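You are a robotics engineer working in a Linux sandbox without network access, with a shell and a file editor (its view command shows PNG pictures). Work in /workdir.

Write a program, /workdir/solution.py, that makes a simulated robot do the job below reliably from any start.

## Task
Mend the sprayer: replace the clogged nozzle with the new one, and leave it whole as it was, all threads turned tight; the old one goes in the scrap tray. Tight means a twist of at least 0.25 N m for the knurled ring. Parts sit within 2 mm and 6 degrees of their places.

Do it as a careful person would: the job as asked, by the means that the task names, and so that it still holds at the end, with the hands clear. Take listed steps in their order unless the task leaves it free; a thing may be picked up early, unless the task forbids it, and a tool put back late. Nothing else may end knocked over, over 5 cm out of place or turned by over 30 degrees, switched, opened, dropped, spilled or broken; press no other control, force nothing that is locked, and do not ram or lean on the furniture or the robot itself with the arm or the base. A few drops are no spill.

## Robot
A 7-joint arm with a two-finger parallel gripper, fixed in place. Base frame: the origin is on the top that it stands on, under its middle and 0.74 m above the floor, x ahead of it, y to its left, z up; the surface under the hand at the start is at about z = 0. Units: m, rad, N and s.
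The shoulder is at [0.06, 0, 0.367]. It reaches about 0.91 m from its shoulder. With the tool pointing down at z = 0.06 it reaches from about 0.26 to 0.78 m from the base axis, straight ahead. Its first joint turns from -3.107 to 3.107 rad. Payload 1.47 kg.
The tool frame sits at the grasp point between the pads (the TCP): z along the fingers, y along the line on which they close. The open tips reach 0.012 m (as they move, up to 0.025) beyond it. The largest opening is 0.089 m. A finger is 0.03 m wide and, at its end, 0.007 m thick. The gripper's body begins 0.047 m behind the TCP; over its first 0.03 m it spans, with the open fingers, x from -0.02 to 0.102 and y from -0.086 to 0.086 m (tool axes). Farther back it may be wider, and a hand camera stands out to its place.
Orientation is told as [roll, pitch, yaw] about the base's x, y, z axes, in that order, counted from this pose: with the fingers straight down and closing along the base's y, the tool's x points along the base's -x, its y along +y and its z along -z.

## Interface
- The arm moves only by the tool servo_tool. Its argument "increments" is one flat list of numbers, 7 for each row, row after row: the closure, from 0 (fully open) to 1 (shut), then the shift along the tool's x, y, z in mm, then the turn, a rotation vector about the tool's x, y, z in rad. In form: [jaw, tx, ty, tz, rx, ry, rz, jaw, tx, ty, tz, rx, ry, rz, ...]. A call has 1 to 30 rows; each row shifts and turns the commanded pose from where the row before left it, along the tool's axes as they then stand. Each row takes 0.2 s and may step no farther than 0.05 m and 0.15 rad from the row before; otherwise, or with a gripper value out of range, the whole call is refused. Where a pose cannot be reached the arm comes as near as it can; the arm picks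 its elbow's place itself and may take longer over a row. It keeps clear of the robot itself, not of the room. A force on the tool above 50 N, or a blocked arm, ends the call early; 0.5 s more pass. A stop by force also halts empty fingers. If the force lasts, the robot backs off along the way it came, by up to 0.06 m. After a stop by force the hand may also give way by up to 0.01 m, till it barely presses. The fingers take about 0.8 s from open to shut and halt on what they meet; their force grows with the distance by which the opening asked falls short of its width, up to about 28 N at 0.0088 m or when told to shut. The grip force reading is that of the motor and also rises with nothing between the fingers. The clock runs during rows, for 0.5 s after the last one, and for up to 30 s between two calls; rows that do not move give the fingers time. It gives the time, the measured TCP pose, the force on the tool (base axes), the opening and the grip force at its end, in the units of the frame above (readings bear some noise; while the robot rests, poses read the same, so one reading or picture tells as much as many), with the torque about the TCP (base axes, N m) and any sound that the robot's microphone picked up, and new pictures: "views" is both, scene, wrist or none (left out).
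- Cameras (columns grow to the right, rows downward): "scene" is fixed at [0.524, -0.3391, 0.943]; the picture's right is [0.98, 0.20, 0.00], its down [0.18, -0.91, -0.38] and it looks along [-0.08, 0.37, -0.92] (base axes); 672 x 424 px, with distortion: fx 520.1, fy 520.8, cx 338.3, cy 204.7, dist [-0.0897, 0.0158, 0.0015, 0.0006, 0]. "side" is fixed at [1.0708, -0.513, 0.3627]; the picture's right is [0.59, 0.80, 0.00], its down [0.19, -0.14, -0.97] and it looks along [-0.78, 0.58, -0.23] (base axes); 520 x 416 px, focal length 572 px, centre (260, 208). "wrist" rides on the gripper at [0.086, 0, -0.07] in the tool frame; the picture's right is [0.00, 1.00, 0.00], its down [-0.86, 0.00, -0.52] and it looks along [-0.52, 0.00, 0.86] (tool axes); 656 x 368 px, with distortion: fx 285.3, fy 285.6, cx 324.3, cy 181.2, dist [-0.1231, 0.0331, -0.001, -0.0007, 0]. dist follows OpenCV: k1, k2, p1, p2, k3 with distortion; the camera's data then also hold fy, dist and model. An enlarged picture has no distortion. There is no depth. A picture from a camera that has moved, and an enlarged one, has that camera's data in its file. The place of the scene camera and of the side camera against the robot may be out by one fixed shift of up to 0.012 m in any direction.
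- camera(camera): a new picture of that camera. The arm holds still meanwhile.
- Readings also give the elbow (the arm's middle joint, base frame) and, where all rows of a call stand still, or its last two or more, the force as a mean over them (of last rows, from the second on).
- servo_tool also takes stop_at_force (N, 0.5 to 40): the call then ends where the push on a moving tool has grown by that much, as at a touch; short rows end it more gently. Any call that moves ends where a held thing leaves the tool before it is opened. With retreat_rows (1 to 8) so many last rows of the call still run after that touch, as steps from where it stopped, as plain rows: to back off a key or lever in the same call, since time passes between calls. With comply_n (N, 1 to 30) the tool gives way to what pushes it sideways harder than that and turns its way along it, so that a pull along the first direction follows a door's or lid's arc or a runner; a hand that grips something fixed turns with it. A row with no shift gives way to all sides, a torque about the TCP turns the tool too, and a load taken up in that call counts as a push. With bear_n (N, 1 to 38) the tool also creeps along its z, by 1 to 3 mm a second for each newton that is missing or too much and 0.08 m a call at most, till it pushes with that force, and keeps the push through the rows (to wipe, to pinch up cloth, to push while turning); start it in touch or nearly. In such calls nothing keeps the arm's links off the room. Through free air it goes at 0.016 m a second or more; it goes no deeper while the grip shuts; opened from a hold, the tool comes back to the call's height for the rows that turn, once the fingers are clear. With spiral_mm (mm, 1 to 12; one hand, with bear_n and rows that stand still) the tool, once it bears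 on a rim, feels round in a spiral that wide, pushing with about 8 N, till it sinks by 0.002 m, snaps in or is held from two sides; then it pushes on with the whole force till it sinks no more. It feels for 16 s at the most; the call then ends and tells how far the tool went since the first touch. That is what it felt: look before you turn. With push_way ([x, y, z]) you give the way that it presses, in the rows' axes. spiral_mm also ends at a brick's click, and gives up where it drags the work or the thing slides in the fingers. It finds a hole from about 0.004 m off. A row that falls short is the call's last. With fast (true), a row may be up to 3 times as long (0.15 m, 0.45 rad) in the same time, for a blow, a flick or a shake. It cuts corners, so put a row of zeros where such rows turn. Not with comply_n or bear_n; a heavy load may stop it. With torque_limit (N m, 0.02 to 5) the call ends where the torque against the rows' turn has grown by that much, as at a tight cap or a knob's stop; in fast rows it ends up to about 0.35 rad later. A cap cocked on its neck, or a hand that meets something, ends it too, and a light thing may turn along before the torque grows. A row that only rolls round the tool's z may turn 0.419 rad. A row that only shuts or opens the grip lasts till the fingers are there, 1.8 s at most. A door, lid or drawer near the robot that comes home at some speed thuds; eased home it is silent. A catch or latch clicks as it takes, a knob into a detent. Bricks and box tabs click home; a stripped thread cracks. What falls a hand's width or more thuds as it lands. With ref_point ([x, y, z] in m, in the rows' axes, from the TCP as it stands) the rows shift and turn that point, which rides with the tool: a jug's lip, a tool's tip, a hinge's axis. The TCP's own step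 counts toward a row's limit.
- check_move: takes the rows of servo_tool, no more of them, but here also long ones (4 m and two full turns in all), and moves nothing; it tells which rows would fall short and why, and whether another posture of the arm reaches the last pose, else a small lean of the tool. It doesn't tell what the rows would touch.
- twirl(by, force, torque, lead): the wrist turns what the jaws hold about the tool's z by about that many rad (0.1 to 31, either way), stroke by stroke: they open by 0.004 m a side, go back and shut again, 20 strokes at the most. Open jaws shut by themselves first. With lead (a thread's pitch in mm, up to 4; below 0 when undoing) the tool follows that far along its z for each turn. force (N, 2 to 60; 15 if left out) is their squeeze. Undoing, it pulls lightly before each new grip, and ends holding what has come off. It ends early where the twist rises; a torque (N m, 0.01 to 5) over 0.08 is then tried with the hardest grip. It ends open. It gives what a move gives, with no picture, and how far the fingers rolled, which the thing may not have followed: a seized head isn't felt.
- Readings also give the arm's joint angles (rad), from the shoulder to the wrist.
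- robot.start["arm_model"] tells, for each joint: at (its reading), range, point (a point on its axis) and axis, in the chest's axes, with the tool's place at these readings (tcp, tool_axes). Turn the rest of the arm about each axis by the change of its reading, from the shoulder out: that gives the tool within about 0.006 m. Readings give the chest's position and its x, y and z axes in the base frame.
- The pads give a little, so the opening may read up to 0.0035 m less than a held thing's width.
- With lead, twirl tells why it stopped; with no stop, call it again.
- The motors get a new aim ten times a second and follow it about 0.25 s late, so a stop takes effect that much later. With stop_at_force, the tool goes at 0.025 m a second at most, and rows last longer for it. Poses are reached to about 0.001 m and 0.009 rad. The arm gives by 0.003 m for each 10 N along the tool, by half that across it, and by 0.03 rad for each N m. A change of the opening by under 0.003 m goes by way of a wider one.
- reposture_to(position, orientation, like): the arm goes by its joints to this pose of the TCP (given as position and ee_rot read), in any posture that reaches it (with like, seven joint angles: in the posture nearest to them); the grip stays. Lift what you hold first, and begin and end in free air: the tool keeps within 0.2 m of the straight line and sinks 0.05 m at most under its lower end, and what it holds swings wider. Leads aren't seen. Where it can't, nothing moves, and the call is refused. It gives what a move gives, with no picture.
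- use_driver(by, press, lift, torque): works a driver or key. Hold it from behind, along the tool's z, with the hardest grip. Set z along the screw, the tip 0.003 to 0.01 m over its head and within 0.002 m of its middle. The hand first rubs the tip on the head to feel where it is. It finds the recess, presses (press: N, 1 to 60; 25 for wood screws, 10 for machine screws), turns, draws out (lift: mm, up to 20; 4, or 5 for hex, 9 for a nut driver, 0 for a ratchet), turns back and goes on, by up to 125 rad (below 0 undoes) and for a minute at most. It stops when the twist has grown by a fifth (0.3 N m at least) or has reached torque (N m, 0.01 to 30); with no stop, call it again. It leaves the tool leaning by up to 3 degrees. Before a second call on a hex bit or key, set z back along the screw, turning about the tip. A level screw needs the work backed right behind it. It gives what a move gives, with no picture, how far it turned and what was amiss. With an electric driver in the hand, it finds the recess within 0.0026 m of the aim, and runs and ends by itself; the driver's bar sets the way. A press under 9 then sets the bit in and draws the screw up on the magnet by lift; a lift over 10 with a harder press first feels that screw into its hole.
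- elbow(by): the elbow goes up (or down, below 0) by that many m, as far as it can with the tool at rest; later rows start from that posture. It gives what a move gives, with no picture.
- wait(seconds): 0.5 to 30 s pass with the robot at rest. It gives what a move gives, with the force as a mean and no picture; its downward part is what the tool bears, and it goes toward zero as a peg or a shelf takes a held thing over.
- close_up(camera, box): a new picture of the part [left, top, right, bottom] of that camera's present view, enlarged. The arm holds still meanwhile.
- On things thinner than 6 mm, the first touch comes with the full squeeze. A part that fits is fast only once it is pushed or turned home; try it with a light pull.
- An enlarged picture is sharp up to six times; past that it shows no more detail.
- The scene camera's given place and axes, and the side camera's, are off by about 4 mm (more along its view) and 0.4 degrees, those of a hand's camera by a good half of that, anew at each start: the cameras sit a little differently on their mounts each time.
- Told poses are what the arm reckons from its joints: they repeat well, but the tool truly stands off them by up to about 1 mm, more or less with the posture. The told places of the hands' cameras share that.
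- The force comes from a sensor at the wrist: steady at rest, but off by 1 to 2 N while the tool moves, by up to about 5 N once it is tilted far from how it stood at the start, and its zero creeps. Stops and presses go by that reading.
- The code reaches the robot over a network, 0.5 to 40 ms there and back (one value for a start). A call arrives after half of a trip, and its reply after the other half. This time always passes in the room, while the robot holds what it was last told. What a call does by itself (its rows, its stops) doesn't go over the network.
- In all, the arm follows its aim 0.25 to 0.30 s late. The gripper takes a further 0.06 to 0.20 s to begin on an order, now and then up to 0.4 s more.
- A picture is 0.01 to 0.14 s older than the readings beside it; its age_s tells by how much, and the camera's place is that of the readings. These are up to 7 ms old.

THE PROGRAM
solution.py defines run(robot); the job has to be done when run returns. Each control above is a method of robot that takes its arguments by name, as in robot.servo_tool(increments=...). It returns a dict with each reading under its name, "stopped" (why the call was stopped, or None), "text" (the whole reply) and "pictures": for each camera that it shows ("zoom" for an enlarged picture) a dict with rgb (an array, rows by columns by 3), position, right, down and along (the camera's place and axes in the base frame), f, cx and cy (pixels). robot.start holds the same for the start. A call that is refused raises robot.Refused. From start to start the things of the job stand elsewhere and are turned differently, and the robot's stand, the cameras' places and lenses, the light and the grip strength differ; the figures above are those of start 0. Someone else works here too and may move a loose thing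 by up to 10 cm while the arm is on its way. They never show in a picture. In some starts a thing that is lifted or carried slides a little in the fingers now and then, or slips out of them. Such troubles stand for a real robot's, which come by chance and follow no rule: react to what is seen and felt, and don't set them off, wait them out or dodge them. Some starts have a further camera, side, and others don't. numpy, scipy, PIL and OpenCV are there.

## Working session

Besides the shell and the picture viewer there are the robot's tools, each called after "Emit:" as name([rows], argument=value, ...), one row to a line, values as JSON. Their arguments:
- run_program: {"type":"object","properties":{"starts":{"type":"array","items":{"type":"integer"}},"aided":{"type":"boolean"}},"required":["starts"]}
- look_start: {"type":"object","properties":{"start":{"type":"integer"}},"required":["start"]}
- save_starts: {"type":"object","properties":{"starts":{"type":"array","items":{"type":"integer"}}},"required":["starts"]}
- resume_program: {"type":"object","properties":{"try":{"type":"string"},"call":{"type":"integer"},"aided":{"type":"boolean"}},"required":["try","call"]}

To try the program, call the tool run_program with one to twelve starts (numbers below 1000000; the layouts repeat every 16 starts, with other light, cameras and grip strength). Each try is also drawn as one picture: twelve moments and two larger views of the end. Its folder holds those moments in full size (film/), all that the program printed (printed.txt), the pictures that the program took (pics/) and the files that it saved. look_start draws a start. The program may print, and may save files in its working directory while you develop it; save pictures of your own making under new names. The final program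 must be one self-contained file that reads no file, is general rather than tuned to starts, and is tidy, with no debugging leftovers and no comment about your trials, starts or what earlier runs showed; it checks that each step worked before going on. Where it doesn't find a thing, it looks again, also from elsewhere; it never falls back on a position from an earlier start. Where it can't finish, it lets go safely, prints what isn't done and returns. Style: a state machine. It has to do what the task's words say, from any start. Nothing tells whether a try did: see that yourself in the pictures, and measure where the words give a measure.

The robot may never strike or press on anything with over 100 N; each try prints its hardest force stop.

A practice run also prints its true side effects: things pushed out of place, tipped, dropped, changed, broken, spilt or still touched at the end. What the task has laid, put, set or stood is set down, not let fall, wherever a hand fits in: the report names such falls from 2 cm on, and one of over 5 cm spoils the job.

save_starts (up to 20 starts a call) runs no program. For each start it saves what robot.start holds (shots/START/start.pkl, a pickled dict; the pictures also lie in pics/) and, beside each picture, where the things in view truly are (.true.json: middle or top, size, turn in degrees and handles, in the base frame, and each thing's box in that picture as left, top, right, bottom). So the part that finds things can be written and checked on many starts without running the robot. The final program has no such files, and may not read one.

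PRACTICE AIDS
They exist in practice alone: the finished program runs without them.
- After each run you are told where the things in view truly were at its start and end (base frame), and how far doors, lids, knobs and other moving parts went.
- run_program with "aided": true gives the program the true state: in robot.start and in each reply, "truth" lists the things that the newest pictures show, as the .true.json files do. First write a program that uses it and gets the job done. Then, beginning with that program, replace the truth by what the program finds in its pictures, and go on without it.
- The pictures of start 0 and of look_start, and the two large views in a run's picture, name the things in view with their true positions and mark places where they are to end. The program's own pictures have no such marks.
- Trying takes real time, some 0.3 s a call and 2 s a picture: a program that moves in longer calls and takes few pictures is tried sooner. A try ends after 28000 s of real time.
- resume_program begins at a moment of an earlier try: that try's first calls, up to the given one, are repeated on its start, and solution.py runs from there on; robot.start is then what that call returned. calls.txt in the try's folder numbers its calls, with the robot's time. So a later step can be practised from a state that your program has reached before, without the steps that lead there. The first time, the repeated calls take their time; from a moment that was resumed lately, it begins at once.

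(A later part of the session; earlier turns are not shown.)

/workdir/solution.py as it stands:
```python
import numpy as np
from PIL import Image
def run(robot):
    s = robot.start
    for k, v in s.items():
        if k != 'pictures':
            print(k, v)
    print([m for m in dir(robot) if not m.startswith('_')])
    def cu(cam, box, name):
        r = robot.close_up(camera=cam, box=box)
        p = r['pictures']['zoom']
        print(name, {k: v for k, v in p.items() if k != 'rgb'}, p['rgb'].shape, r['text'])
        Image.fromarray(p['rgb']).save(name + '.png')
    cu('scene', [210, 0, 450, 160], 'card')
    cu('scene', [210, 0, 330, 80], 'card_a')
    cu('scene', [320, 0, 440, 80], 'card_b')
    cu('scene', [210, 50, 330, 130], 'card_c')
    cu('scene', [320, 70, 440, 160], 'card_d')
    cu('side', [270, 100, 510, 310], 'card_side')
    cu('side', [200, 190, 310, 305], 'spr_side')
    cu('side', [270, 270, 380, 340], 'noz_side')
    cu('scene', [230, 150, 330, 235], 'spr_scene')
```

View /tmp/scene0.png

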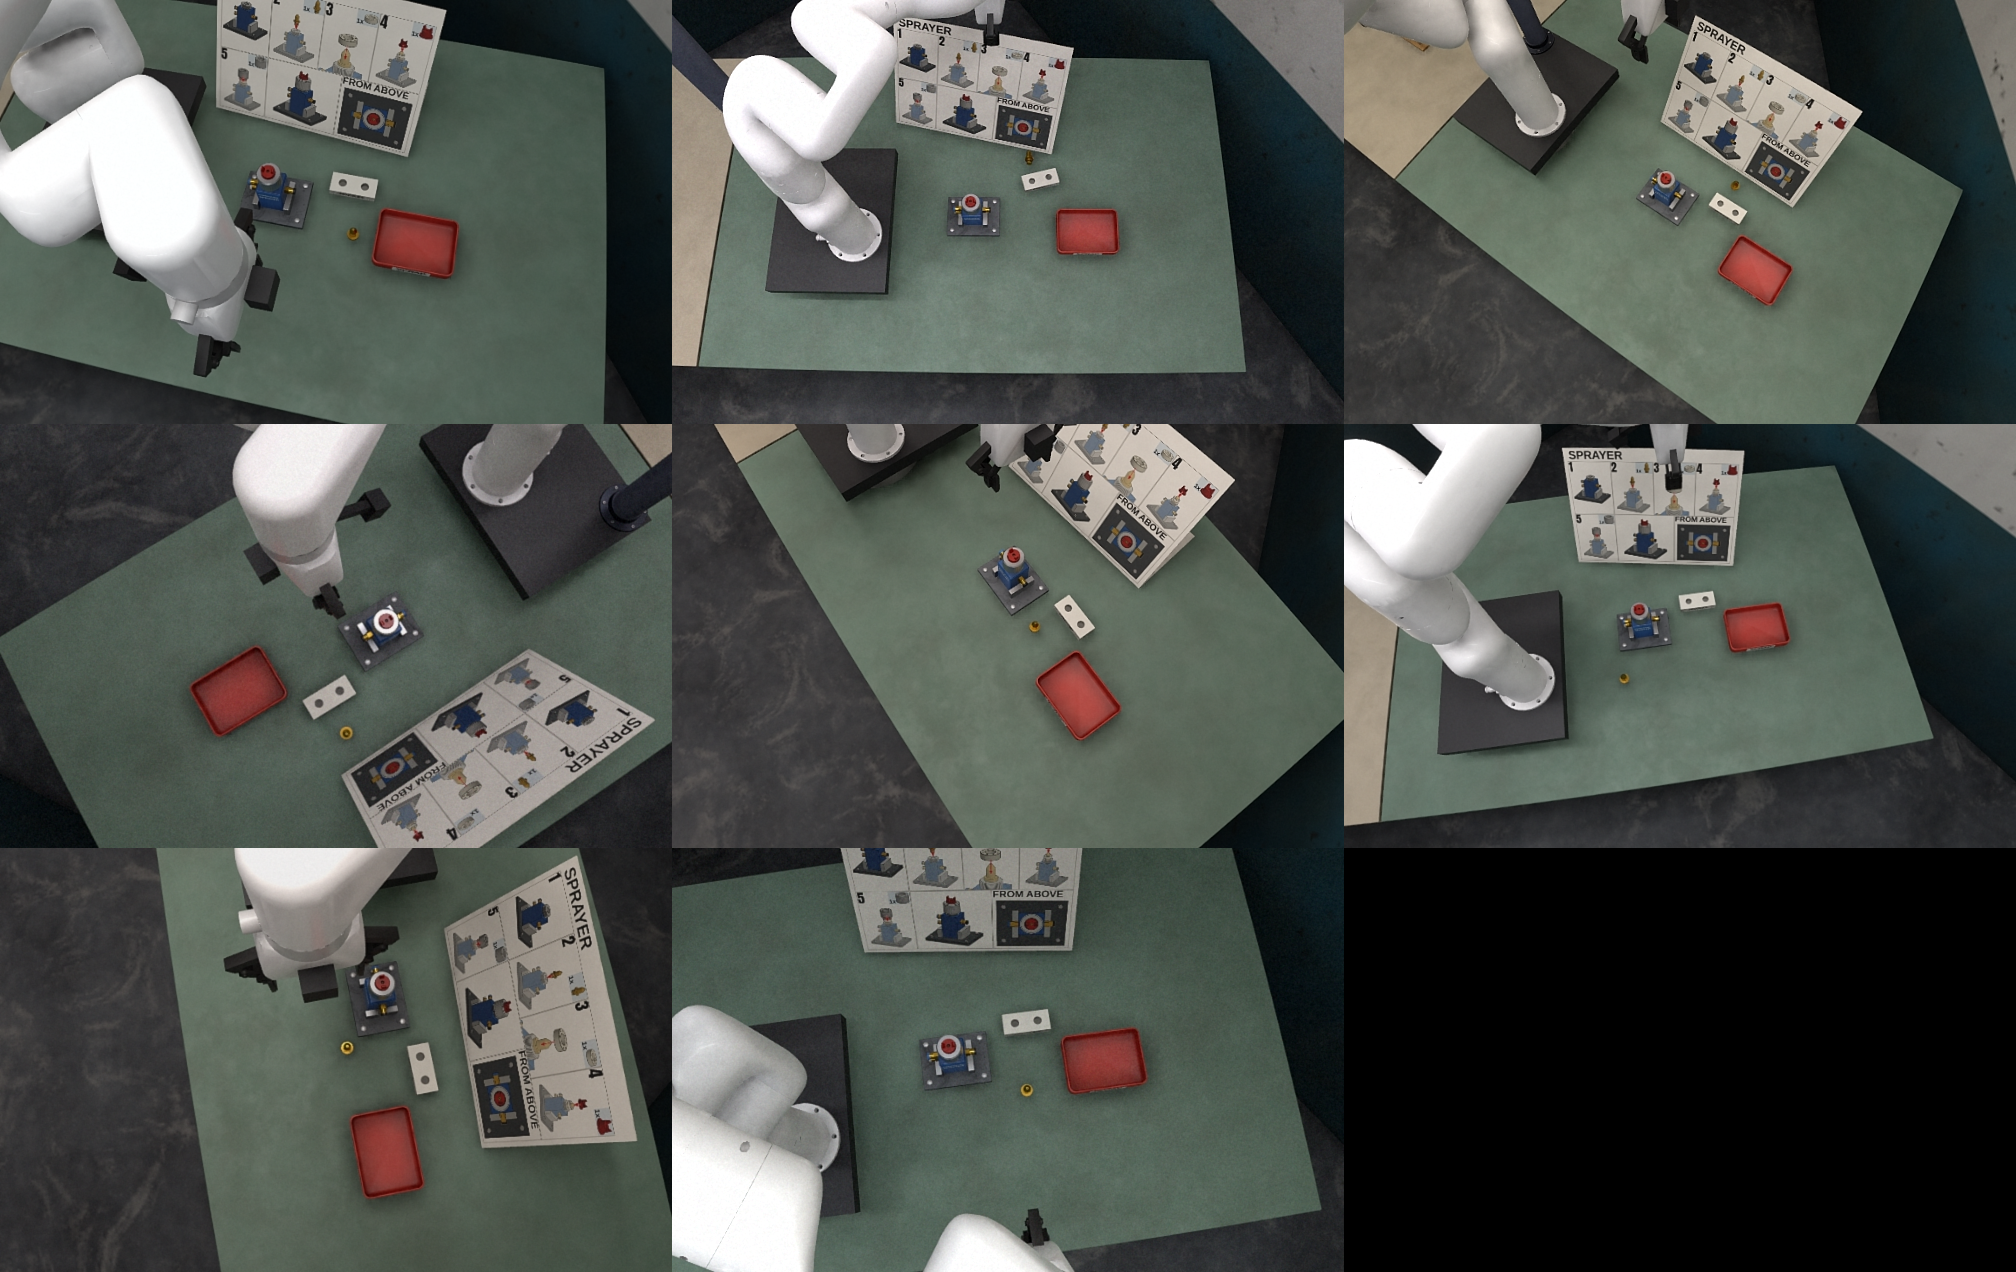

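View /tmp/scene1.png

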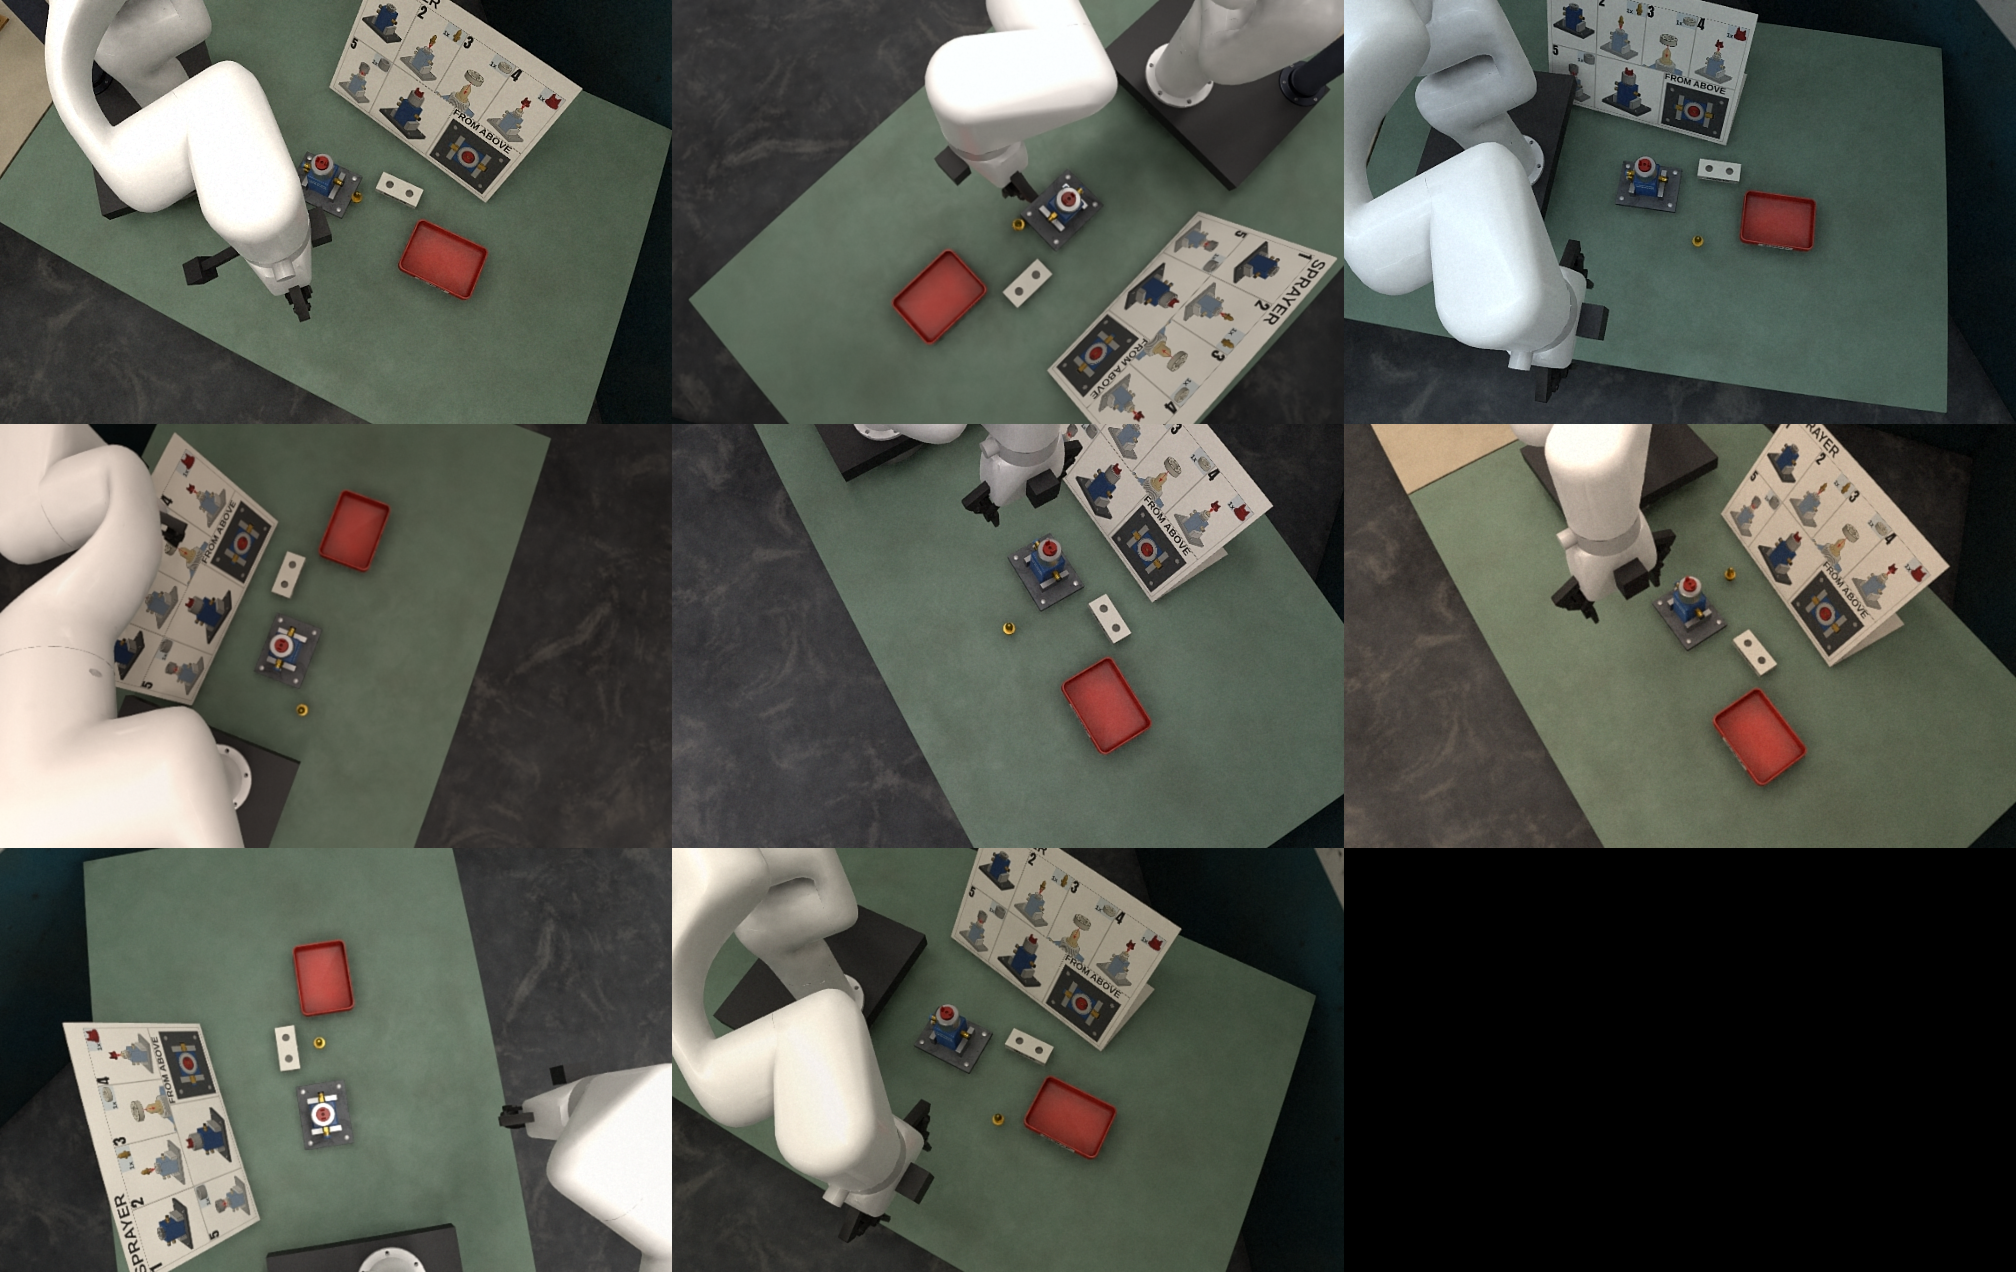

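```bash
mkdir -p /workdir/dev; cd /workdir; cat > dev/exp_lib.py <<'EOF'
import numpy as np, pickle, json, time
from PIL import Image
from scipy.spatial.transform import Rotation as Rot
R0 = np.diag([-1., 1., -1.])
def rot_of(e): return Rot.from_euler('xyz', e).as_matrix() @ R0
def euler_of(R): return Rot.from_matrix(R @ R0).as_euler('xyz')
def down(yaw): return rot_of([0, 0, yaw])
class A:
    def __init__(s, robot, jaw=0.):
        s.r = robot; s.last = robot.start; s.jaw = jaw; s.n = 0
        s.sync()
    def sync(s):
        s.p = np.array(s.last['position']); s.R = rot_of(s.last['ee_rot'])
    def show(s, tag, full=False):
        l = s.last
        if full: print(tag, l['text'])
        else: print(tag, 't', l['time_s'], 'p', l['position'], 'rot', l['ee_rot'], 'F', l['contact_force'], 'T', l['wrist_torque'], 'op', l['opening'], l['finger_force'], 'stop', l['stopped'], 'q', l['joint angles'])
    def call(s, name, **k):
        s.last = getattr(s.r, name)(**k); return s.last
    def move(s, p=None, R=None, jaw=None, step=0.03, tag='move', still=0, **k):
        p = s.p if p is None else np.array(p, float); R = s.R if R is None else R
        if jaw is not None: s.jaw = jaw
        rv = Rot.from_matrix(s.R.T @ R).as_rotvec()
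        n = int(max(1, np.ceil(np.linalg.norm(p - s.p) / step), np.ceil(np.linalg.norm(rv) / 0.14)))
        rows = []; Rc = s.R.copy(); d = (p - s.p) / n
        for i in range(n):
            rows.append([s.jaw, *(Rc.T @ d * 1000), *(rv / n)]); Rc = Rc @ Rot.from_rotvec(rv / n).as_matrix()
        rows += [[s.jaw, 0, 0, 0, 0, 0, 0]] * still
        for i in range(0, len(rows), 30):
            s.call('servo_tool', increments=[float(x) for r in rows[i:i+30] for x in r], **k)
            if s.last['stopped']: break
        if s.last['stopped']: s.sync()
        else: s.p, s.R = p, R
        s.show(tag); return s.last
    def grip(s, jaw, tag='grip'):
        return s.move(jaw=jaw, tag=tag, still=2)
    def pic(s, name, cam='wrist', box=None):
        r = s.r.camera(camera=cam) if box is None else s.r.close_up(camera=cam, box=[int(b) for b in box])
        p = list(r['pictures'].values())[0]
        Image.fromarray(p['rgb']).save(name + '.png')
        pickle.dump(dict(pic=p, pose=(s.last['position'], s.last['ee_rot']), opening=s.last['opening'], truth=r.get('truth')), open(name + '.pkl', 'wb'))
        return r
def truth(r, name):
    for t in r.get('truth') or []:
        if t['name'] == name: return t
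EOF
cat > dev/e1.py <<'EOF'
def run(robot):
    a = A(robot)
    c = np.array(truth(robot.start, 'knurled ring')['centre'])
    az = np.arctan2(c[1], c[0]-0.06)
    r = a.call('reposture_to', position=[c[0], c[1], 0.30], orientation=[0, 0, np.pi], like=[az, -0.4, 0, 2.3, 0, 1.2, 0])
    a.show('repost', True); a.sync()
    a.pic('hi')
    a.move([c[0], c[1], 0.19], down(np.pi))
    a.pic('lo'); a.pic('lo_z', box=[324-100, 181-56, 324+100, 181+56])
    a.move([c[0], c[1], 0.125], jaw=0.2, step=0.02)
    a.pic('g0'); a.pic('g0_side', 'side', [200, 160, 310, 270])
    a.grip(1)
    a.pic('g1'); a.pic('g1_side', 'side', [200, 160, 310, 270])
    a.call('twirl', by=-3.0, force=28, lead=-1.5); a.show('twirl', True)
    print(a.last.keys())
    a.pic('g2_side', 'side', [200, 160, 310, 270])
    print(a.r.camera(camera='side')['truth'])
    a.call('twirl', by=-30.0, force=20, lead=-1.5); a.show('twirl', True)
    a.pic('g3_side', 'side', [200, 160, 310, 270])
    print(a.r.camera(camera='side')['truth'])
EOF
cat dev/exp_lib.py dev/e1.py > solution.py
```

```text
(no output)
```

Emit:
run_program(starts=[0], aided=true)

```text
start 0: the program ran to its end; ended at 103 s after 17 calls; force stops 0; side effects: none; picture: runs/003_start0/film.png
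truly, at the start (base frame, m): new nozzle middle [0.487, -0.02, 0.021], turned -143.0 degrees; air cap middle [0.325, 0.025, 0.127], turned 0.0 degrees; knurled ring middle [0.325, 0.025, 0.106], turned 0.0 degrees; scrap tray top [0.605, -0.015, 0.004], turned 0.0 degrees
truly, at the end (base frame, m): new nozzle middle [0.487, -0.02, 0.021], turned -143.0 degrees; air cap middle [0.325, 0.025, 0.127], turned 4.0 degrees; knurled ring middle [0.325, 0.025, 0.111], turned -5.0 degrees; scrap tray top [0.605, -0.015, 0.004], turned 0.0 degrees; nozzle block middle [0.47, 0.08, 0.009], turned 0.0 degrees; leaflet middle [0.365, 0.285, 0.133], turned -6.0 degrees; scrap tray middle [0.605, -0.015, 0.014], turned 0.0 degrees
rot', 'contact_force', 'mean force', 'wrist_torque', 'opening', 'finger_force', 'joint angles', 'elbow', 'chest position', 'chest axes', 'fingers rolled', 'strokes', 'truth', 'pictures'])
[{'name': 'new nozzle', 'centre': [0.487, -0.02, 0.021], 'size': [0.022, 0.022, 0.042], 'yaw': -143.0, 'tilt': 0, 'foot_top_z': [0.0, 0.042]}, {'name': 'air cap', 'centre': [0.325, 0.025, 0.127], 'size': [0.033, 0.033, 0.026], 'yaw': 4.0, 'tilt': 0, 'foot_top_z': [0.114, 0.14]}, {'name': 'knurled ring', 'centre': [0.325, 0.025, 0.107], 'size': [0.045, 0.045, 0.031], 'yaw': 174.0, 'tilt': 0, 'foot_top_z': [0.092, 0.123]}, {'name': 'scrap tray', 'top': [0.605, -0.015, 0.004], 'size': [0.144, 0.104], 'yaw': 0.0}, {'name': 'nozzle block', 'centre': [0.47, 0.08, 0.009], 'size': [0.09, 0.04, 0.018], 'yaw': 0.0, 'tilt': 0, 'foot_top_z': [0.0, 0.018]}, {'name': 'leaflet', 'centre': [0.365, 0.285, 0.133], 'size': [0.42, 0.193, 0.265], 'yaw': -6.0, 'tilt': 0, 'foot_top_z': [0.0, 0.265]}, {'name': 'scrap tray', 'centre': [0.605, -0.015, 0.014], 'size': [0.15, 0.11, 0.028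], 'yaw': 0.0, 'tilt': 0, 'foot_top_z': [0.0, 0.028]}]
twirl time_s: 102.4
position: [0.3252, 0.0249, 0.1298]
ee_rot: [-0.005, -0.004, -0.171]
contact_force: [-0.2, 0.4, -0.3]
mean force: [-0.31, 0.28, -0.1]
wrist_torque: [-0.06, -0.03, 0.0]
opening: 0.0672
finger_force: 0.0
joint angles: [0.41, -0.227, -0.377, 2.965, -0.232, 0.396, -2.714]
elbow: [0.0512, -0.0249, 0.6641]
chest position: [-0.0001, 0.0, 0.3669]
chest axes: [[1.0, 0.0, 0.0], [0.0, 1.0, 0.0], [0.0, 0.0, 1.0]]
fingers rolled: -15.708
strokes: 6
[{'name': 'new nozzle', 'centre': [0.487, -0.02, 0.021], 'size': [0.022, 0.022, 0.042], 'yaw': -143.0, 'tilt': 0, 'foot_top_z': [0.0, 0.042]}, {'name': 'air cap', 'centre': [0.325, 0.025, 0.127], 'size': [0.033, 0.033, 0.026], 'yaw': 4.0, 'tilt': 0, 'foot_top_z': [0.114, 0.14]}, {'name': 'knurled ring', 'centre': [0.325, 0.025, 0.111], 'size': [0.045, 0.045, 0.031], 'yaw': -5.0, 'tilt': 0, 'foot_top_z': [0.095, 0.126]}, {'name': 'scrap tray', 'top': [0.605, -0.015, 0.004], 'size': [0.144, 0.104], 'yaw': 0.0}, {'name': 'nozzle block', 'centre': [0.47, 0.08, 0.009], 'size': [0.09, 0.04, 0.018], 'yaw': 0.0, 'tilt': 0, 'foot_top_z': [0.0, 0.018]}, {'name': 'leaflet', 'centre': [0.365, 0.285, 0.133], 'size': [0.42, 0.193, 0.265], 'yaw': -6.0, 'tilt': 0, 'foot_top_z': [0.0, 0.265]}, {'name': 'scrap tray', 'centre': [0.605, -0.015, 0.014], 'size': [0.15, 0.11, 0.028], 'yaw': 0.0, 'tilt': 0, 'foot_top_z': [0.0, 0.028]}]
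```

```bash
cd /workdir; cat > dev/mont.py <<'EOF'
import sys
from PIL import Image, ImageDraw
def mont(files, out, cols=3, scale=1.0):
    ims=[Image.open(f).convert('RGB') for f in files]
    ims=[m.resize((int(m.width*scale),int(m.height*scale)),Image.LANCZOS) for m in ims]
    w=max(m.width for m in ims); h=max(m.height for m in ims)
    W=Image.new('RGB',(w*min(cols,len(ims)),h*((len(ims)+cols-1)//cols)))
    for i,m in enumerate(ims):
        W.paste(m,((i%cols)*w,(i//cols)*h)); ImageDraw.Draw(W).text(((i%cols)*w+3,(i//cols)*h+3),files[i].split('/')[-1],fill=(255,255,0))
    W.save(out)
if __name__=='__main__':
    mont(sys.argv[3:], '/tmp/m.png', int(sys.argv[1]), float(sys.argv[2]))
EOF
cd runs/003_start0; cut -c1-260 printed.txt | head -42; cat calls.txt | cut -c1-200;  python3 ../../dev/mont.py 3 0.8 hi.png lo.png lo_z.png g0.png g1.png g0_side.png g1_side.png g2_side.png g3_side.png
```

```text
repost time_s: 3.6
position: [0.325, 0.0253, 0.3001]
ee_rot: [0.0, 0.002, -3.138]
contact_force: [-0.1, 0.2, 0.0]
wrist_torque: [-0.04, -0.02, 0.0]
opening: 0.0888
finger_force: 0.0
joint angles: [-0.234, -0.75, 0.295, 2.723, 0.216, 1.154, -0.106]
elbow: [-0.095, 0.052, 0.616]
chest position: [-0.0001, 0.0, 0.3669]
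chest axes: [[1.0, 0.0, 0.0], [0.0, 1.0, 0.0], [0.0, 0.0, 1.0]]
move t 5.3 p [0.3246, 0.0251, 0.1899] rot [0.0, 0.0, 3.136] F [-0.6, 0.1, -0.3] T [-0.02, -0.07, -0.01] op 0.0888 0.1 stop None q [-0.218, -0.503, 0.367, 2.922, 0.267, 0.712, -0.093]
move t 7.0 p [0.3248, 0.0246, 0.1253] rot [0.0, -0.002, 3.134] F [-0.2, 0.0, -0.1] T [-0.02, -0.03, 0.0] op 0.0708 0.1 stop None q [-0.264, -0.202, 0.422, 2.964, 0.227, 0.374, -0.054]
grip t 8.9 p [0.3248, 0.0248, 0.1256] rot [0.0, 0.0, 3.134] F [-0.3, 0.1, 0.6] T [-0.01, 0.0, 0.0] op 0.0447 27.4 stop None q [-0.26, -0.204, 0.421, 2.965, 0.23, 0.374, -0.056]
twirl time_s: 27.8
position: [0.3252, 0.0251, 0.1259]
ee_rot: [0.0, 0.0, -0.17]
contact_force: [-0.1, -0.2, 0.1]
mean force: [-0.2, -0.12, 0.11]
wrist_torque: [0.03, -0.01, 0.0]
opening: 0.0672
finger_force: 0.1
joint angles: [0.211, -0.195, -0.14, 2.969, -0.075, 0.367, -2.827]
elbow: [0.056, -0.0082, 0.6648]
chest position: [-0.0001, 0.0, 0.3669]
chest axes: [[1.0, 0.0, 0.0], [0.0, 1.0, 0.0], [0.0, 0.0, 1.0]]
fingers rolled: -2.985
strokes: 3
dict_keys(['stopped', 'text', 'time_s', 'position', 'ee_rot', 'contact_force', 'mean force', 'wrist_torque', 'opening', 'finger_force', 'joint angles', 'elbow', 'chest position', 'chest axes', 'fingers rolled', 'strokes', 'truth', 'pictures'])
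[{'name': 'new nozzle', 'centre': [0.487, -0.02, 0.021], 'size': [0.022, 0.022, 0.042], 'yaw': -143.0, 'tilt': 0, 'foot_top_z': [0.0, 0.042]}, {'name': 'air cap', 'centre': [0.325, 0.025, 0.127], 'size': [0.033, 0.033, 0.026], 'yaw': 4.0, 'tilt': 0, 'foot_top_
twirl time_s: 102.4
position: [0.3252, 0.0249, 0.1298]
ee_rot: [-0.005, -0.004, -0.171]
contact_force: [-0.2, 0.4, -0.3]
mean force: [-0.31, 0.28, -0.1]
wrist_torque: [-0.06, -0.03, 0.0]
opening: 0.0672
finger_force: 0.0
joint angles: [0.41, -0.227, -0.377, 2.965, -0.232, 0.396, -2.714]
elbow: [0.0512, -0.0249, 0.6641]
chest position: [-0.0001, 0.0, 0.3669]
chest axes: [[1.0, 0.0, 0.0], [0.0, 1.0, 0.0], [0.0, 0.0, 1.0]]
1 3.6 s reposture_to
2 3.6 s camera
3 5.3 s servo_tool
4 5.3 s camera
5 5.5 s close_up
6 7.0 s servo_tool
7 7.0 s camera
8 7.2 s close_up
9 8.9 s servo_tool
10 8.9 s camera
11 9.1 s close_up
12 27.8 s twirl
13 27.8 s close_up
14 27.9 s camera
15 102.4 s twirl
16 102.4 s close_up
17 102.5 s camera
```

View /tmp/m.png

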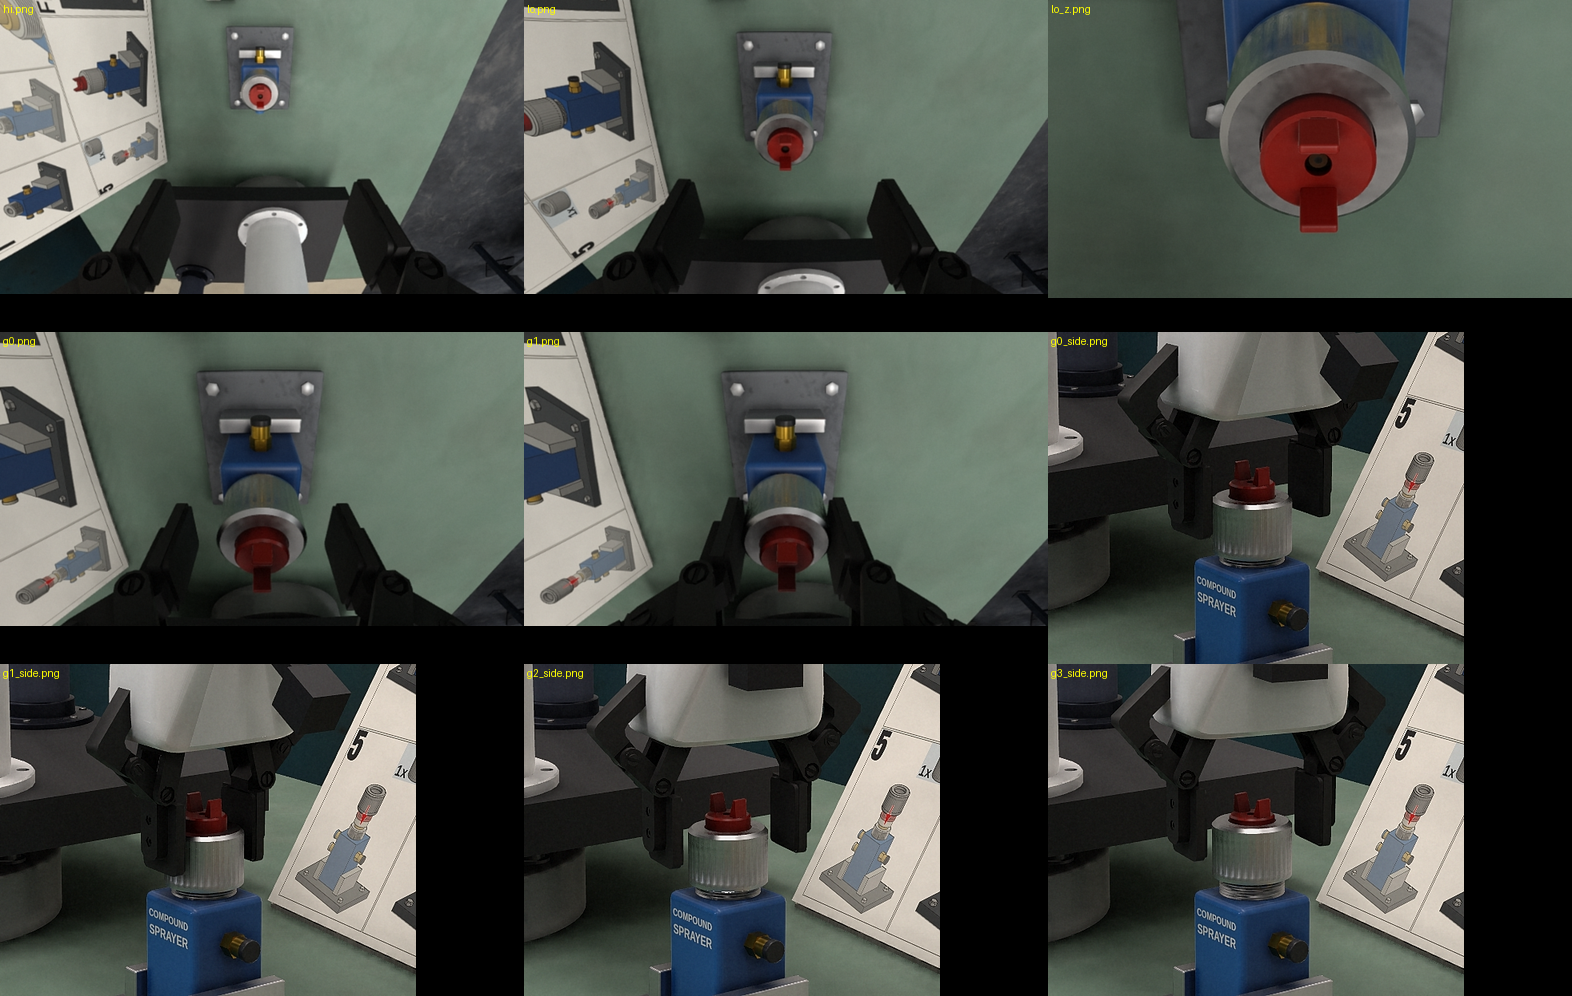

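```bash
cd /workdir; cat > dev/e2.py <<'EOF'
def tr(a):
    r = a.r.camera(camera='side')
    print('   ', [(t['name'], t['centre'], t['yaw'], t['tilt']) for t in r['truth'] if t['name'] not in ('scrap tray','leaflet','nozzle block')])
def run(robot):
    a = A(robot)
    for i in range(4):
        a.call('twirl', by=-30.0, force=20, lead=-1.5); print(a.last['text'].split('chest axes')[1], a.last['stopped']); a.show('tw')
        tr(a)
        if a.last['finger_force'] > 3: break
    a.pic('g3_side', 'side', [200, 160, 310, 270])
    a.sync(); a.jaw = 1
    a.move(a.p + [0, 0, 0.06], step=0.01, stop_at_force=10)
    a.pic('ring_held'); a.pic('ring_held_side', 'side', [200, 150, 310, 260]); tr(a)
    c = np.array([0.325, 0.025, 0])
    a.move([0.36, -0.12, 0.19], down(1.5)); a.move(R=down(np.pi))
    a.move([0.36, -0.12, 0.05])
    a.move([0.36, -0.12, 0.02], step=0.003, stop_at_force=3)
    a.grip(0.2); a.move(a.p + [0, 0, 0.06]); a.pic('ring_tab'); a.pic('ring_tab_z', box=[224,125,424,237]); tr(a)
    a.move([0.36, -0.12, 0.19]); a.move([0.325, 0.025, 0.19])
    a.pic('cap_z', box=[224,125,424,237]); a.pic('cap_side', 'side', [215, 190, 295, 270])
    a.move([0.325, 0.025, 0.143], jaw=0.5, step=0.02)
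    a.grip(1); a.pic('cap_g_side', 'side', [215, 170, 295, 250])
    a.move(a.p + [0, 0, 0.05], step=0.01, stop_at_force=10)
    a.pic('cap_held'); a.pic('cap_held_side', 'side', [215, 160, 295, 240]); tr(a)
    a.move([0.43, -0.12, 0.19]); a.move([0.43, -0.12, 0.05])
    a.move([0.43, -0.12, 0.02], step=0.003, stop_at_force=3)
    a.grip(0.4); a.move(a.p + [0, 0, 0.05]);  a.pic('cap_tab_z', box=[224,125,424,237]); tr(a)
    a.move([0.43, -0.12, 0.19]); a.move([0.325, 0.025, 0.18])
    a.pic('baf_z', box=[224,125,424,237]); a.pic('baf_side', 'side', [220, 195, 290, 265])
    print(a.r.camera(camera='wrist')['truth'])
EOF
cat dev/exp_lib.py dev/e2.py > solution.py
```

```text
(no output)
```

Emit:
resume_program(try="003_start0", call=15, aided=true)

```text
start 0: the program ran to its end; ended at 163 s after 39 calls; force stops 0; side effects: none; picture: runs/004_start0/film.png
truly, at the start (base frame, m): new nozzle middle [0.487, -0.02, 0.021], turned -143.0 degrees; air cap middle [0.325, 0.025, 0.127], turned 0.0 degrees; knurled ring middle [0.325, 0.025, 0.106], turned 0.0 degrees; scrap tray top [0.605, -0.015, 0.004], turned 0.0 degrees
truly, at the end (base frame, m): new nozzle middle [0.487, -0.02, 0.021], turned -143.0 degrees; baffle ring middle [0.325, 0.025, 0.109], turned 4.0 degrees; air cap middle [0.325, 0.025, 0.127], turned 4.0 degrees; knurled ring middle [0.335, -0.254, 0.016], turned -61.0 degrees; clogged nozzle middle [0.325, 0.025, 0.107], turned 0.0 degrees; scrap tray top [0.605, -0.015, 0.004], turned 0.0 degrees; nozzle block middle [0.47, 0.08, 0.009], turned 0.0 degrees; scrap tray middle [0.605, -0.015, 0.014], turned 0.0 degrees
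1.92, -1.881, -0.429, 2.386, -0.75, 2.543, -2.599]
move t 155.8 p [0.2683, -0.0574, 0.2555] rot [-0.002, 0.025, 0.86] F [-0.3, 0.2, 0.2] T [-0.04, -0.02, 0.01] op 0.0 22.6 stop None q [1.295, -2.016, -0.902, 2.786, -1.086, 2.236, -3.056]
move t 156.9 p [0.2684, -0.0567, 0.2503] rot [-0.003, 0.021, 0.859] F [0.2, 0.1, -0.1] T [-0.03, 0.03, 0.01] op 0.0 22.4 stop None q [1.283, -2.032, -0.922, 2.798, -1.105, 2.236, -3.061]
grip t 158.6 p [0.2684, -0.0567, 0.2503] rot [-0.003, 0.021, 0.859] F [-0.1, 0.0, 0.0] T [0.0, 0.0, 0.01] op 0.0536 0.1 stop None q [1.283, -2.032, -0.923, 2.798, -1.105, 2.236, -3.061]
move t 159.5 p [0.2697, -0.0549, 0.3013] rot [-0.003, 0.021, 0.86] F [-0.6, -0.1, -0.1] T [0.01, -0.08, 0.0] op 0.0536 0.0 stop None q [1.332, -1.836, -0.775, 2.688, -0.93, 2.161, -3.042]
    [('new nozzle', [0.487, -0.02, 0.021], -143.0, 0), ('baffle ring', [0.325, 0.025, 0.109], 4.0, 0), ('air cap', [0.325, 0.025, 0.127], 4.0, 0), ('knurled ring', [0.335, -0.254, 0.016], -61.0, 180), ('clogged nozzle', [0.325, 0.025, 0.107], 0.0, 0)]
move t 161.0 p [0.2711, -0.0521, 0.421] rot [-0.003, 0.019, 0.859] F [-0.2, -0.2, -0.2] T [0.02, -0.04, 0.02] op 0.0536 0.1 stop None q [1.641, -1.625, -0.511, 2.332, -0.716, 2.321, -2.855]
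move t 162.8 p [0.4498, -0.0689, 0.408] rot [0.002, 0.021, 0.858] F [0.2, -0.4, 0.2] T [0.06, 0.01, 0.0] op 0.0536 0.0 stop None q [2.065, -1.67, -0.665, 1.925, -1.281, 2.47, -3.061]
[{'name': 'new nozzle', 'centre': [0.487, -0.02, 0.021], 'size': [0.022, 0.022, 0.042], 'yaw': -143.0, 'tilt': 0, 'foot_top_z': [0.0, 0.042]}, {'name': 'baffle ring', 'centre': [0.325, 0.025, 0.109], 'size': [0.03, 0.03, 0.01], 'yaw': 4.0, 'tilt': 0, 'foot_top_z': [0.104, 0.114]}, {'name': 'air cap', 'centre': [0.325, 0.025, 0.127], 'size': [0.033, 0.033, 0.026], 'yaw': 4.0, 'tilt': 0, 'foot_top_z': [0.114, 0.14]}, {'name': 'knurled ring', 'centre': [0.335, -0.254, 0.016], 'size': [0.045, 0.045, 0.031], 'yaw': -61.0, 'tilt': 180, 'foot_top_z': [0.0, 0.031]}, {'name': 'clogged nozzle', 'centre': [0.325, 0.025, 0.107], 'size': [0.022, 0.022, 0.042], 'yaw': 0.0, 'tilt': 0, 'foot_top_z': [0.086, 0.128]}, {'name': 'scrap tray', 'top': [0.605, -0.015, 0.004], 'size': [0.144, 0.104], 'yaw': 0.0}, {'name': 'nozzle block', 'centre': [0.47, 0.08, 0.009], 'size': [0.09, 0.04, 0.018], 'yaw': 0.0, 'tilt': 0, 'foot_top_z': [0.0, 0.018]}, {'name': 'scrap tray', 'centre': [0.605, -0.015, 0.014], 'size': [0.15, 0.11, 0.028], 'yaw': 0.0, 'tilt': 0, 'foot_top_z': [0.0, 0.028]}]
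```

```bash
cd /workdir/runs/004_start0; cut -c1-290 printed.txt | head -24;  python3 ../../dev/mont.py 3 0.7 g3_side.png ring_held.png ring_held_side.png 
```

```text
: [[1.0, 0.0, 0.0], [0.0, 1.0, 0.0], [0.0, 0.0, 1.0]]
fingers rolled: -6.981
strokes: 3
stopped: it has come off its thread and is still held it has come off its thread and is still held
tw t 132.8 p [0.3249, 0.0249, 0.1363] rot [-0.005, -0.003, 0.532] F [-0.3, 0.0, -1.2] T [-0.01, -0.05, 0.01] op 0.0447 27.4 stop it has come off its thread and is still held q [1.038, -0.463, -1.154, 2.916, -0.838, 0.585, -3.002]
    [('new nozzle', [0.487, -0.02, 0.021], -143.0, 0), ('air cap', [0.325, 0.025, 0.127], 4.0, 0), ('knurled ring', [0.325, 0.025, 0.117], 35.0, 1)]
move t 135.9 p [0.3254, 0.0252, 0.1966] rot [-0.007, -0.004, 0.532] F [0.1, -0.1, -1.2] T [0.02, 0.02, 0.01] op 0.0447 27.6 stop None q [0.97, -0.792, -0.979, 2.868, -0.81, 0.963, -2.976]
    [('new nozzle', [0.487, -0.02, 0.021], -143.0, 0), ('baffle ring', [0.325, 0.025, 0.109], 4.0, 0), ('air cap', [0.325, 0.025, 0.127], 4.0, 0), ('knurled ring', [0.325, 0.025, 0.177], 35.0, 1), ('clogged nozzle', [0.325, 0.025, 0.107], 0.0, 0)]
move t 137.6 p [0.3376, -0.0244, 0.195] rot [-0.004, 0.003, 0.873] F [-0.4, 0.3, -0.8] T [-0.06, -0.07, 0.01] op 0.0447 27.4 stop None q [1.408, -2.021, -1.227, 2.733, -1.449, 2.121, -3.06]
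move t 138.4 p [0.3374, -0.0235, 0.1955] rot [-0.003, 0.004, 0.881] F [-0.3, 0.0, -0.8] T [0.0, -0.05, 0.01] op 0.0447 27.5 stop None q [1.412, -2.018, -1.223, 2.733, -1.445, 2.119, -3.063]
move t 139.1 p [0.3374, -0.0217, 0.1868] rot [-0.007, 0.01, 0.872] F [0.0, 0.0, -1.8] T [0.0, 0.02, 0.02] op 0.0447 27.9 stop None q [1.4, -2.016, -1.262, 2.745, -1.478, 2.11, -3.058]
move t 140.7 p [0.3373, -0.0195, 0.1761] rot [-0.003, 0.014, 0.873] F [-0.6, -0.2, -1.2] T [0.03, -0.08, 0.01] op 0.0447 28.0 stop None q [1.384, -2.018, -1.309, 2.754, -1.513, 2.096, -3.065]
grip t 142.2 p [0.3375, -0.02, 0.1758] rot [-0.002, 0.016, 0.873] F [-0.4, -0.2, 0.1] T [0.02, -0.05, 0.01] op 0.0712 0.0 stop None q [1.384, -2.016, -1.309, 2.751, -1.513, 2.096, -3.065]
move t 143.2 p [0.3381, -0.0193, 0.236] rot [-0.005, 0.017, 0.872] F [-0.1, -0.1, -0.4] T [0.02, 0.0, 0.01] op 0.0712 0.1 stop None q [1.428, -1.752, -1.108, 2.676, -1.234, 1.955, -3.033]
    [('new nozzle', [0.487, -0.02, 0.021], -143.0, 0), ('baffle ring', [0.325, 0.025, 0.109], 4.0, 0), ('air cap', [0.325, 0.025, 0.127], 4.0, 0), ('knurled ring', [0.335, -0.254, 0.016], -61.0, 180), ('clogged nozzle', [0.325, 0.025, 0.107], 0.0, 0)]
move t 144.8 p [0.3387, -0.017, 0.3461] rot [-0.003, 0.016, 0.872] F [-0.5, 0.2, -0.4] T [-0.04, -0.07, 0.0] op 0.0712 0.1 stop None q [1.567, -1.566, -0.817, 2.449, -0.942, 2.035, -2.991]
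move t 146.4 p [0.4488, -0.0725, 0.3456] rot [0.002, 0.018, 0.868] F [-0.2, -0.2, -0.3] T [0.02, -0.04, 0.01] op 0.0712 0.0 stop None q [2.232, -2.0, -0.52, 2.079, -1.52, 2.69, -3.06]
move t 148.0 p [0.4471, -0.0716, 0.3392] rot [-0.001, 0.019, 0.867] F [-0.3, -0.3, 0.3] T [0.03, -0.05, 0.01] op 0.0443 0.1 stop None q [2.222, -2.018, -0.532, 2.101, -1.527, 2.684, -3.06]
grip t 149.5 p [0.4471, -0.0716, 0.3391] rot [-0.001, 0.019, 0.867] F [-0.3, -0.3, 0.2] T [0.04, -0.04, 0.0] op 0.0 22.9 stop None q [2.222, -2.018, -0.532, 2.101, -1.527, 2.684, -3.06]
move t 152.2 p [0.448, -0.0708, 0.3888] rot [-0.001, 0.019, 0.867] F [-0.1, 0.4, -0.2] T [-0.06, -0.01, 0.01] op 0.0 23.3 stop None q [2.161, -1.81, -0.576, 1.976, -1.375, 2.59, -3.035]
    [('new nozzle', [0.487, -0.02, 0.021], -143.0, 0), ('baffle ring', [0.325, 0.025, 0.109], 4.0, 0), ('air cap', [0.325, 0.025, 0.127], 4.0, 0), ('knurled ring', [0.335, -0.254, 0.016], -61.0, 180), ('clogged nozzle', [0.325, 0.025, 0.107], 0.0, 0)]
move t 154.2 p [0.2695, -0.0566, 0.3869] rot [-0.007, 0.017, 0.868] F [0.0, -0.4, 0.3] T [0.05, 0.01, 0.01] op 0.0 22.9 stop None q [1.92, -1.881, -0.429, 2.386, -0.75, 2.543, -2.599]
move t 155.8 p [0.2683, -0.0574, 0.2555] rot [-0.002, 0.025, 0.86] F [-0.3, 0.2, 0.2] T [-0.04, -0.02, 0.01] op 0.0 22.6 stop None q [1.295, -2.016, -0.902, 2.786, -1.086, 2.236, -3.056]
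move t 156.9 p [0.2684, -0.0567, 0.2503] rot [-0.003, 0.021, 0.859] F [0.2, 0.1, -0.1] T [-0.03, 0.03, 0.01] op 0.0 22.4 stop None q [1.283, -2.032, -0.922, 2.798, -1.105, 2.236, -3.061]
```

View /tmp/m.png

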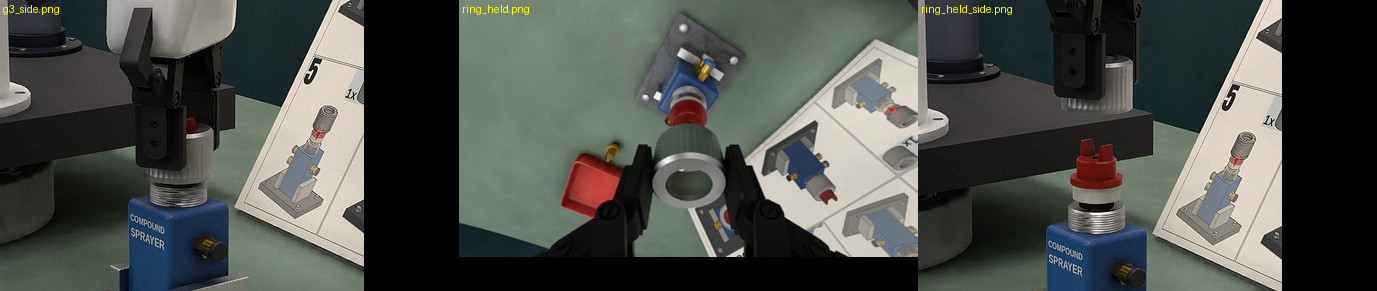

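```bash
cd /workdir; python3 - <<'EOF'
s=open('dev/exp_lib.py').read()
s=s.replace("    def grip(s","""    def turn_to(s, yaw, p=None, **k):
        q = s.last['joint angles']; az = np.arctan2(s.p[1], s.p[0]-0.06)
        y = euler_of(s.R)[2]; yu = np.pi + az - q[6]; y = yu + (y - yu + np.pi) % (2*np.pi) - np.pi
        n = int(np.ceil(abs(yaw - y) / 2.0))
        for i in range(1, n+1): s.move(R=down(y + (yaw-y)*i/n), **k)
    def grip(s""")
open('dev/exp_lib.py','w').write(s)
EOF
cat > dev/e2.py <<'EOF'
def tr(a):
    r = a.r.camera(camera='side')
    print('   ', [(t['name'], t['centre'], t['yaw'], t['tilt']) for t in r['truth'] if t['name'] not in ('scrap tray','leaflet','nozzle block')])
Z = [224,125,424,237]
def run(robot):
    a = A(robot, 1)
    a.move(a.p + [0, 0, 0.06], step=0.01, stop_at_force=10)
    a.turn_to(np.pi)
    a.pic('ring_held_z', box=[204,180,444,340])
    a.move([0.36, -0.12, 0.19]); 
    a.move([0.36, -0.12, 0.05])
    a.move([0.36, -0.12, 0.02], step=0.003, stop_at_force=3)
    a.grip(0.2); a.move(a.p + [0, 0, 0.06]); a.pic('ring_tab_z', box=Z); tr(a)
    a.move([0.36, -0.12, 0.19]); a.move([0.325, 0.025, 0.19])
    a.pic('cap_z', box=Z); a.pic('cap_side', 'side', [215, 190, 295, 270])
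    a.move([0.325, 0.025, 0.143], jaw=0.5, step=0.02)
    a.grip(1); a.pic('cap_g_side', 'side', [215, 170, 295, 250])
    a.move(a.p + [0, 0, 0.05], step=0.01, stop_at_force=10)
    a.pic('cap_held_z', box=[224,160,424,290]); a.pic('cap_held_side', 'side', [215, 160, 295, 240]); tr(a)
    a.move([0.43, -0.12, 0.19]); a.move([0.43, -0.12, 0.05])
    a.move([0.43, -0.12, 0.02], step=0.003, stop_at_force=3)
    a.grip(0.4); a.move(a.p + [0, 0, 0.05]);  a.pic('cap_tab_z', box=Z); tr(a)
    a.move([0.43, -0.12, 0.19]); a.move([0.325, 0.025, 0.18])
    a.pic('baf_z', box=Z); a.pic('baf_side', 'side', [220, 195, 290, 265])
    a.move([0.325, 0.025, 0.129], jaw=0.45, step=0.02)
    a.grip(1); a.pic('baf_g_side', 'side', [215, 180, 295, 260])
    a.move(a.p + [0, 0, 0.05], step=0.01, stop_at_force=10)
    a.pic('baf_held_z', box=[224,160,424,290]); a.pic('baf_held_side', 'side', [215, 170, 295, 250]); tr(a)
    a.move([0.50, -0.12, 0.19]); a.move([0.50, -0.12, 0.04])
    a.move([0.50, -0.12, 0.015], step=0.003, stop_at_force=3)
    a.grip(0.4); a.move(a.p + [0, 0, 0.05]);  a.pic('baf_tab_z', box=Z); tr(a)
    a.move([0.50, -0.12, 0.19]); a.move([0.325, 0.025, 0.18])
    a.pic('old_z', box=Z); a.pic('old_side', 'side', [220, 195, 290, 265])
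    a.move([0.325, 0.025, 0.131], jaw=0.6, step=0.02)
    a.grip(1); a.pic('old_g_side', 'side', [215, 180, 295, 260])
    for i in range(8):
        a.move(a.p + [0, 0, 0.002], step=0.002, still=2)
    a.move(a.p + [0, 0, 0.03], step=0.01, stop_at_force=25)
    a.pic('old_held_z', box=[224,160,424,290]); a.pic('old_held_side', 'side', [215, 170, 295, 250]); tr(a)
EOF
cat dev/exp_lib.py dev/e2.py > solution.py; grep -n twirl runs/004_start0/calls.txt
```

```text
12:12 27.8 s twirl
15:15 102.4 s twirl
16:16 132.8 s twirl
```

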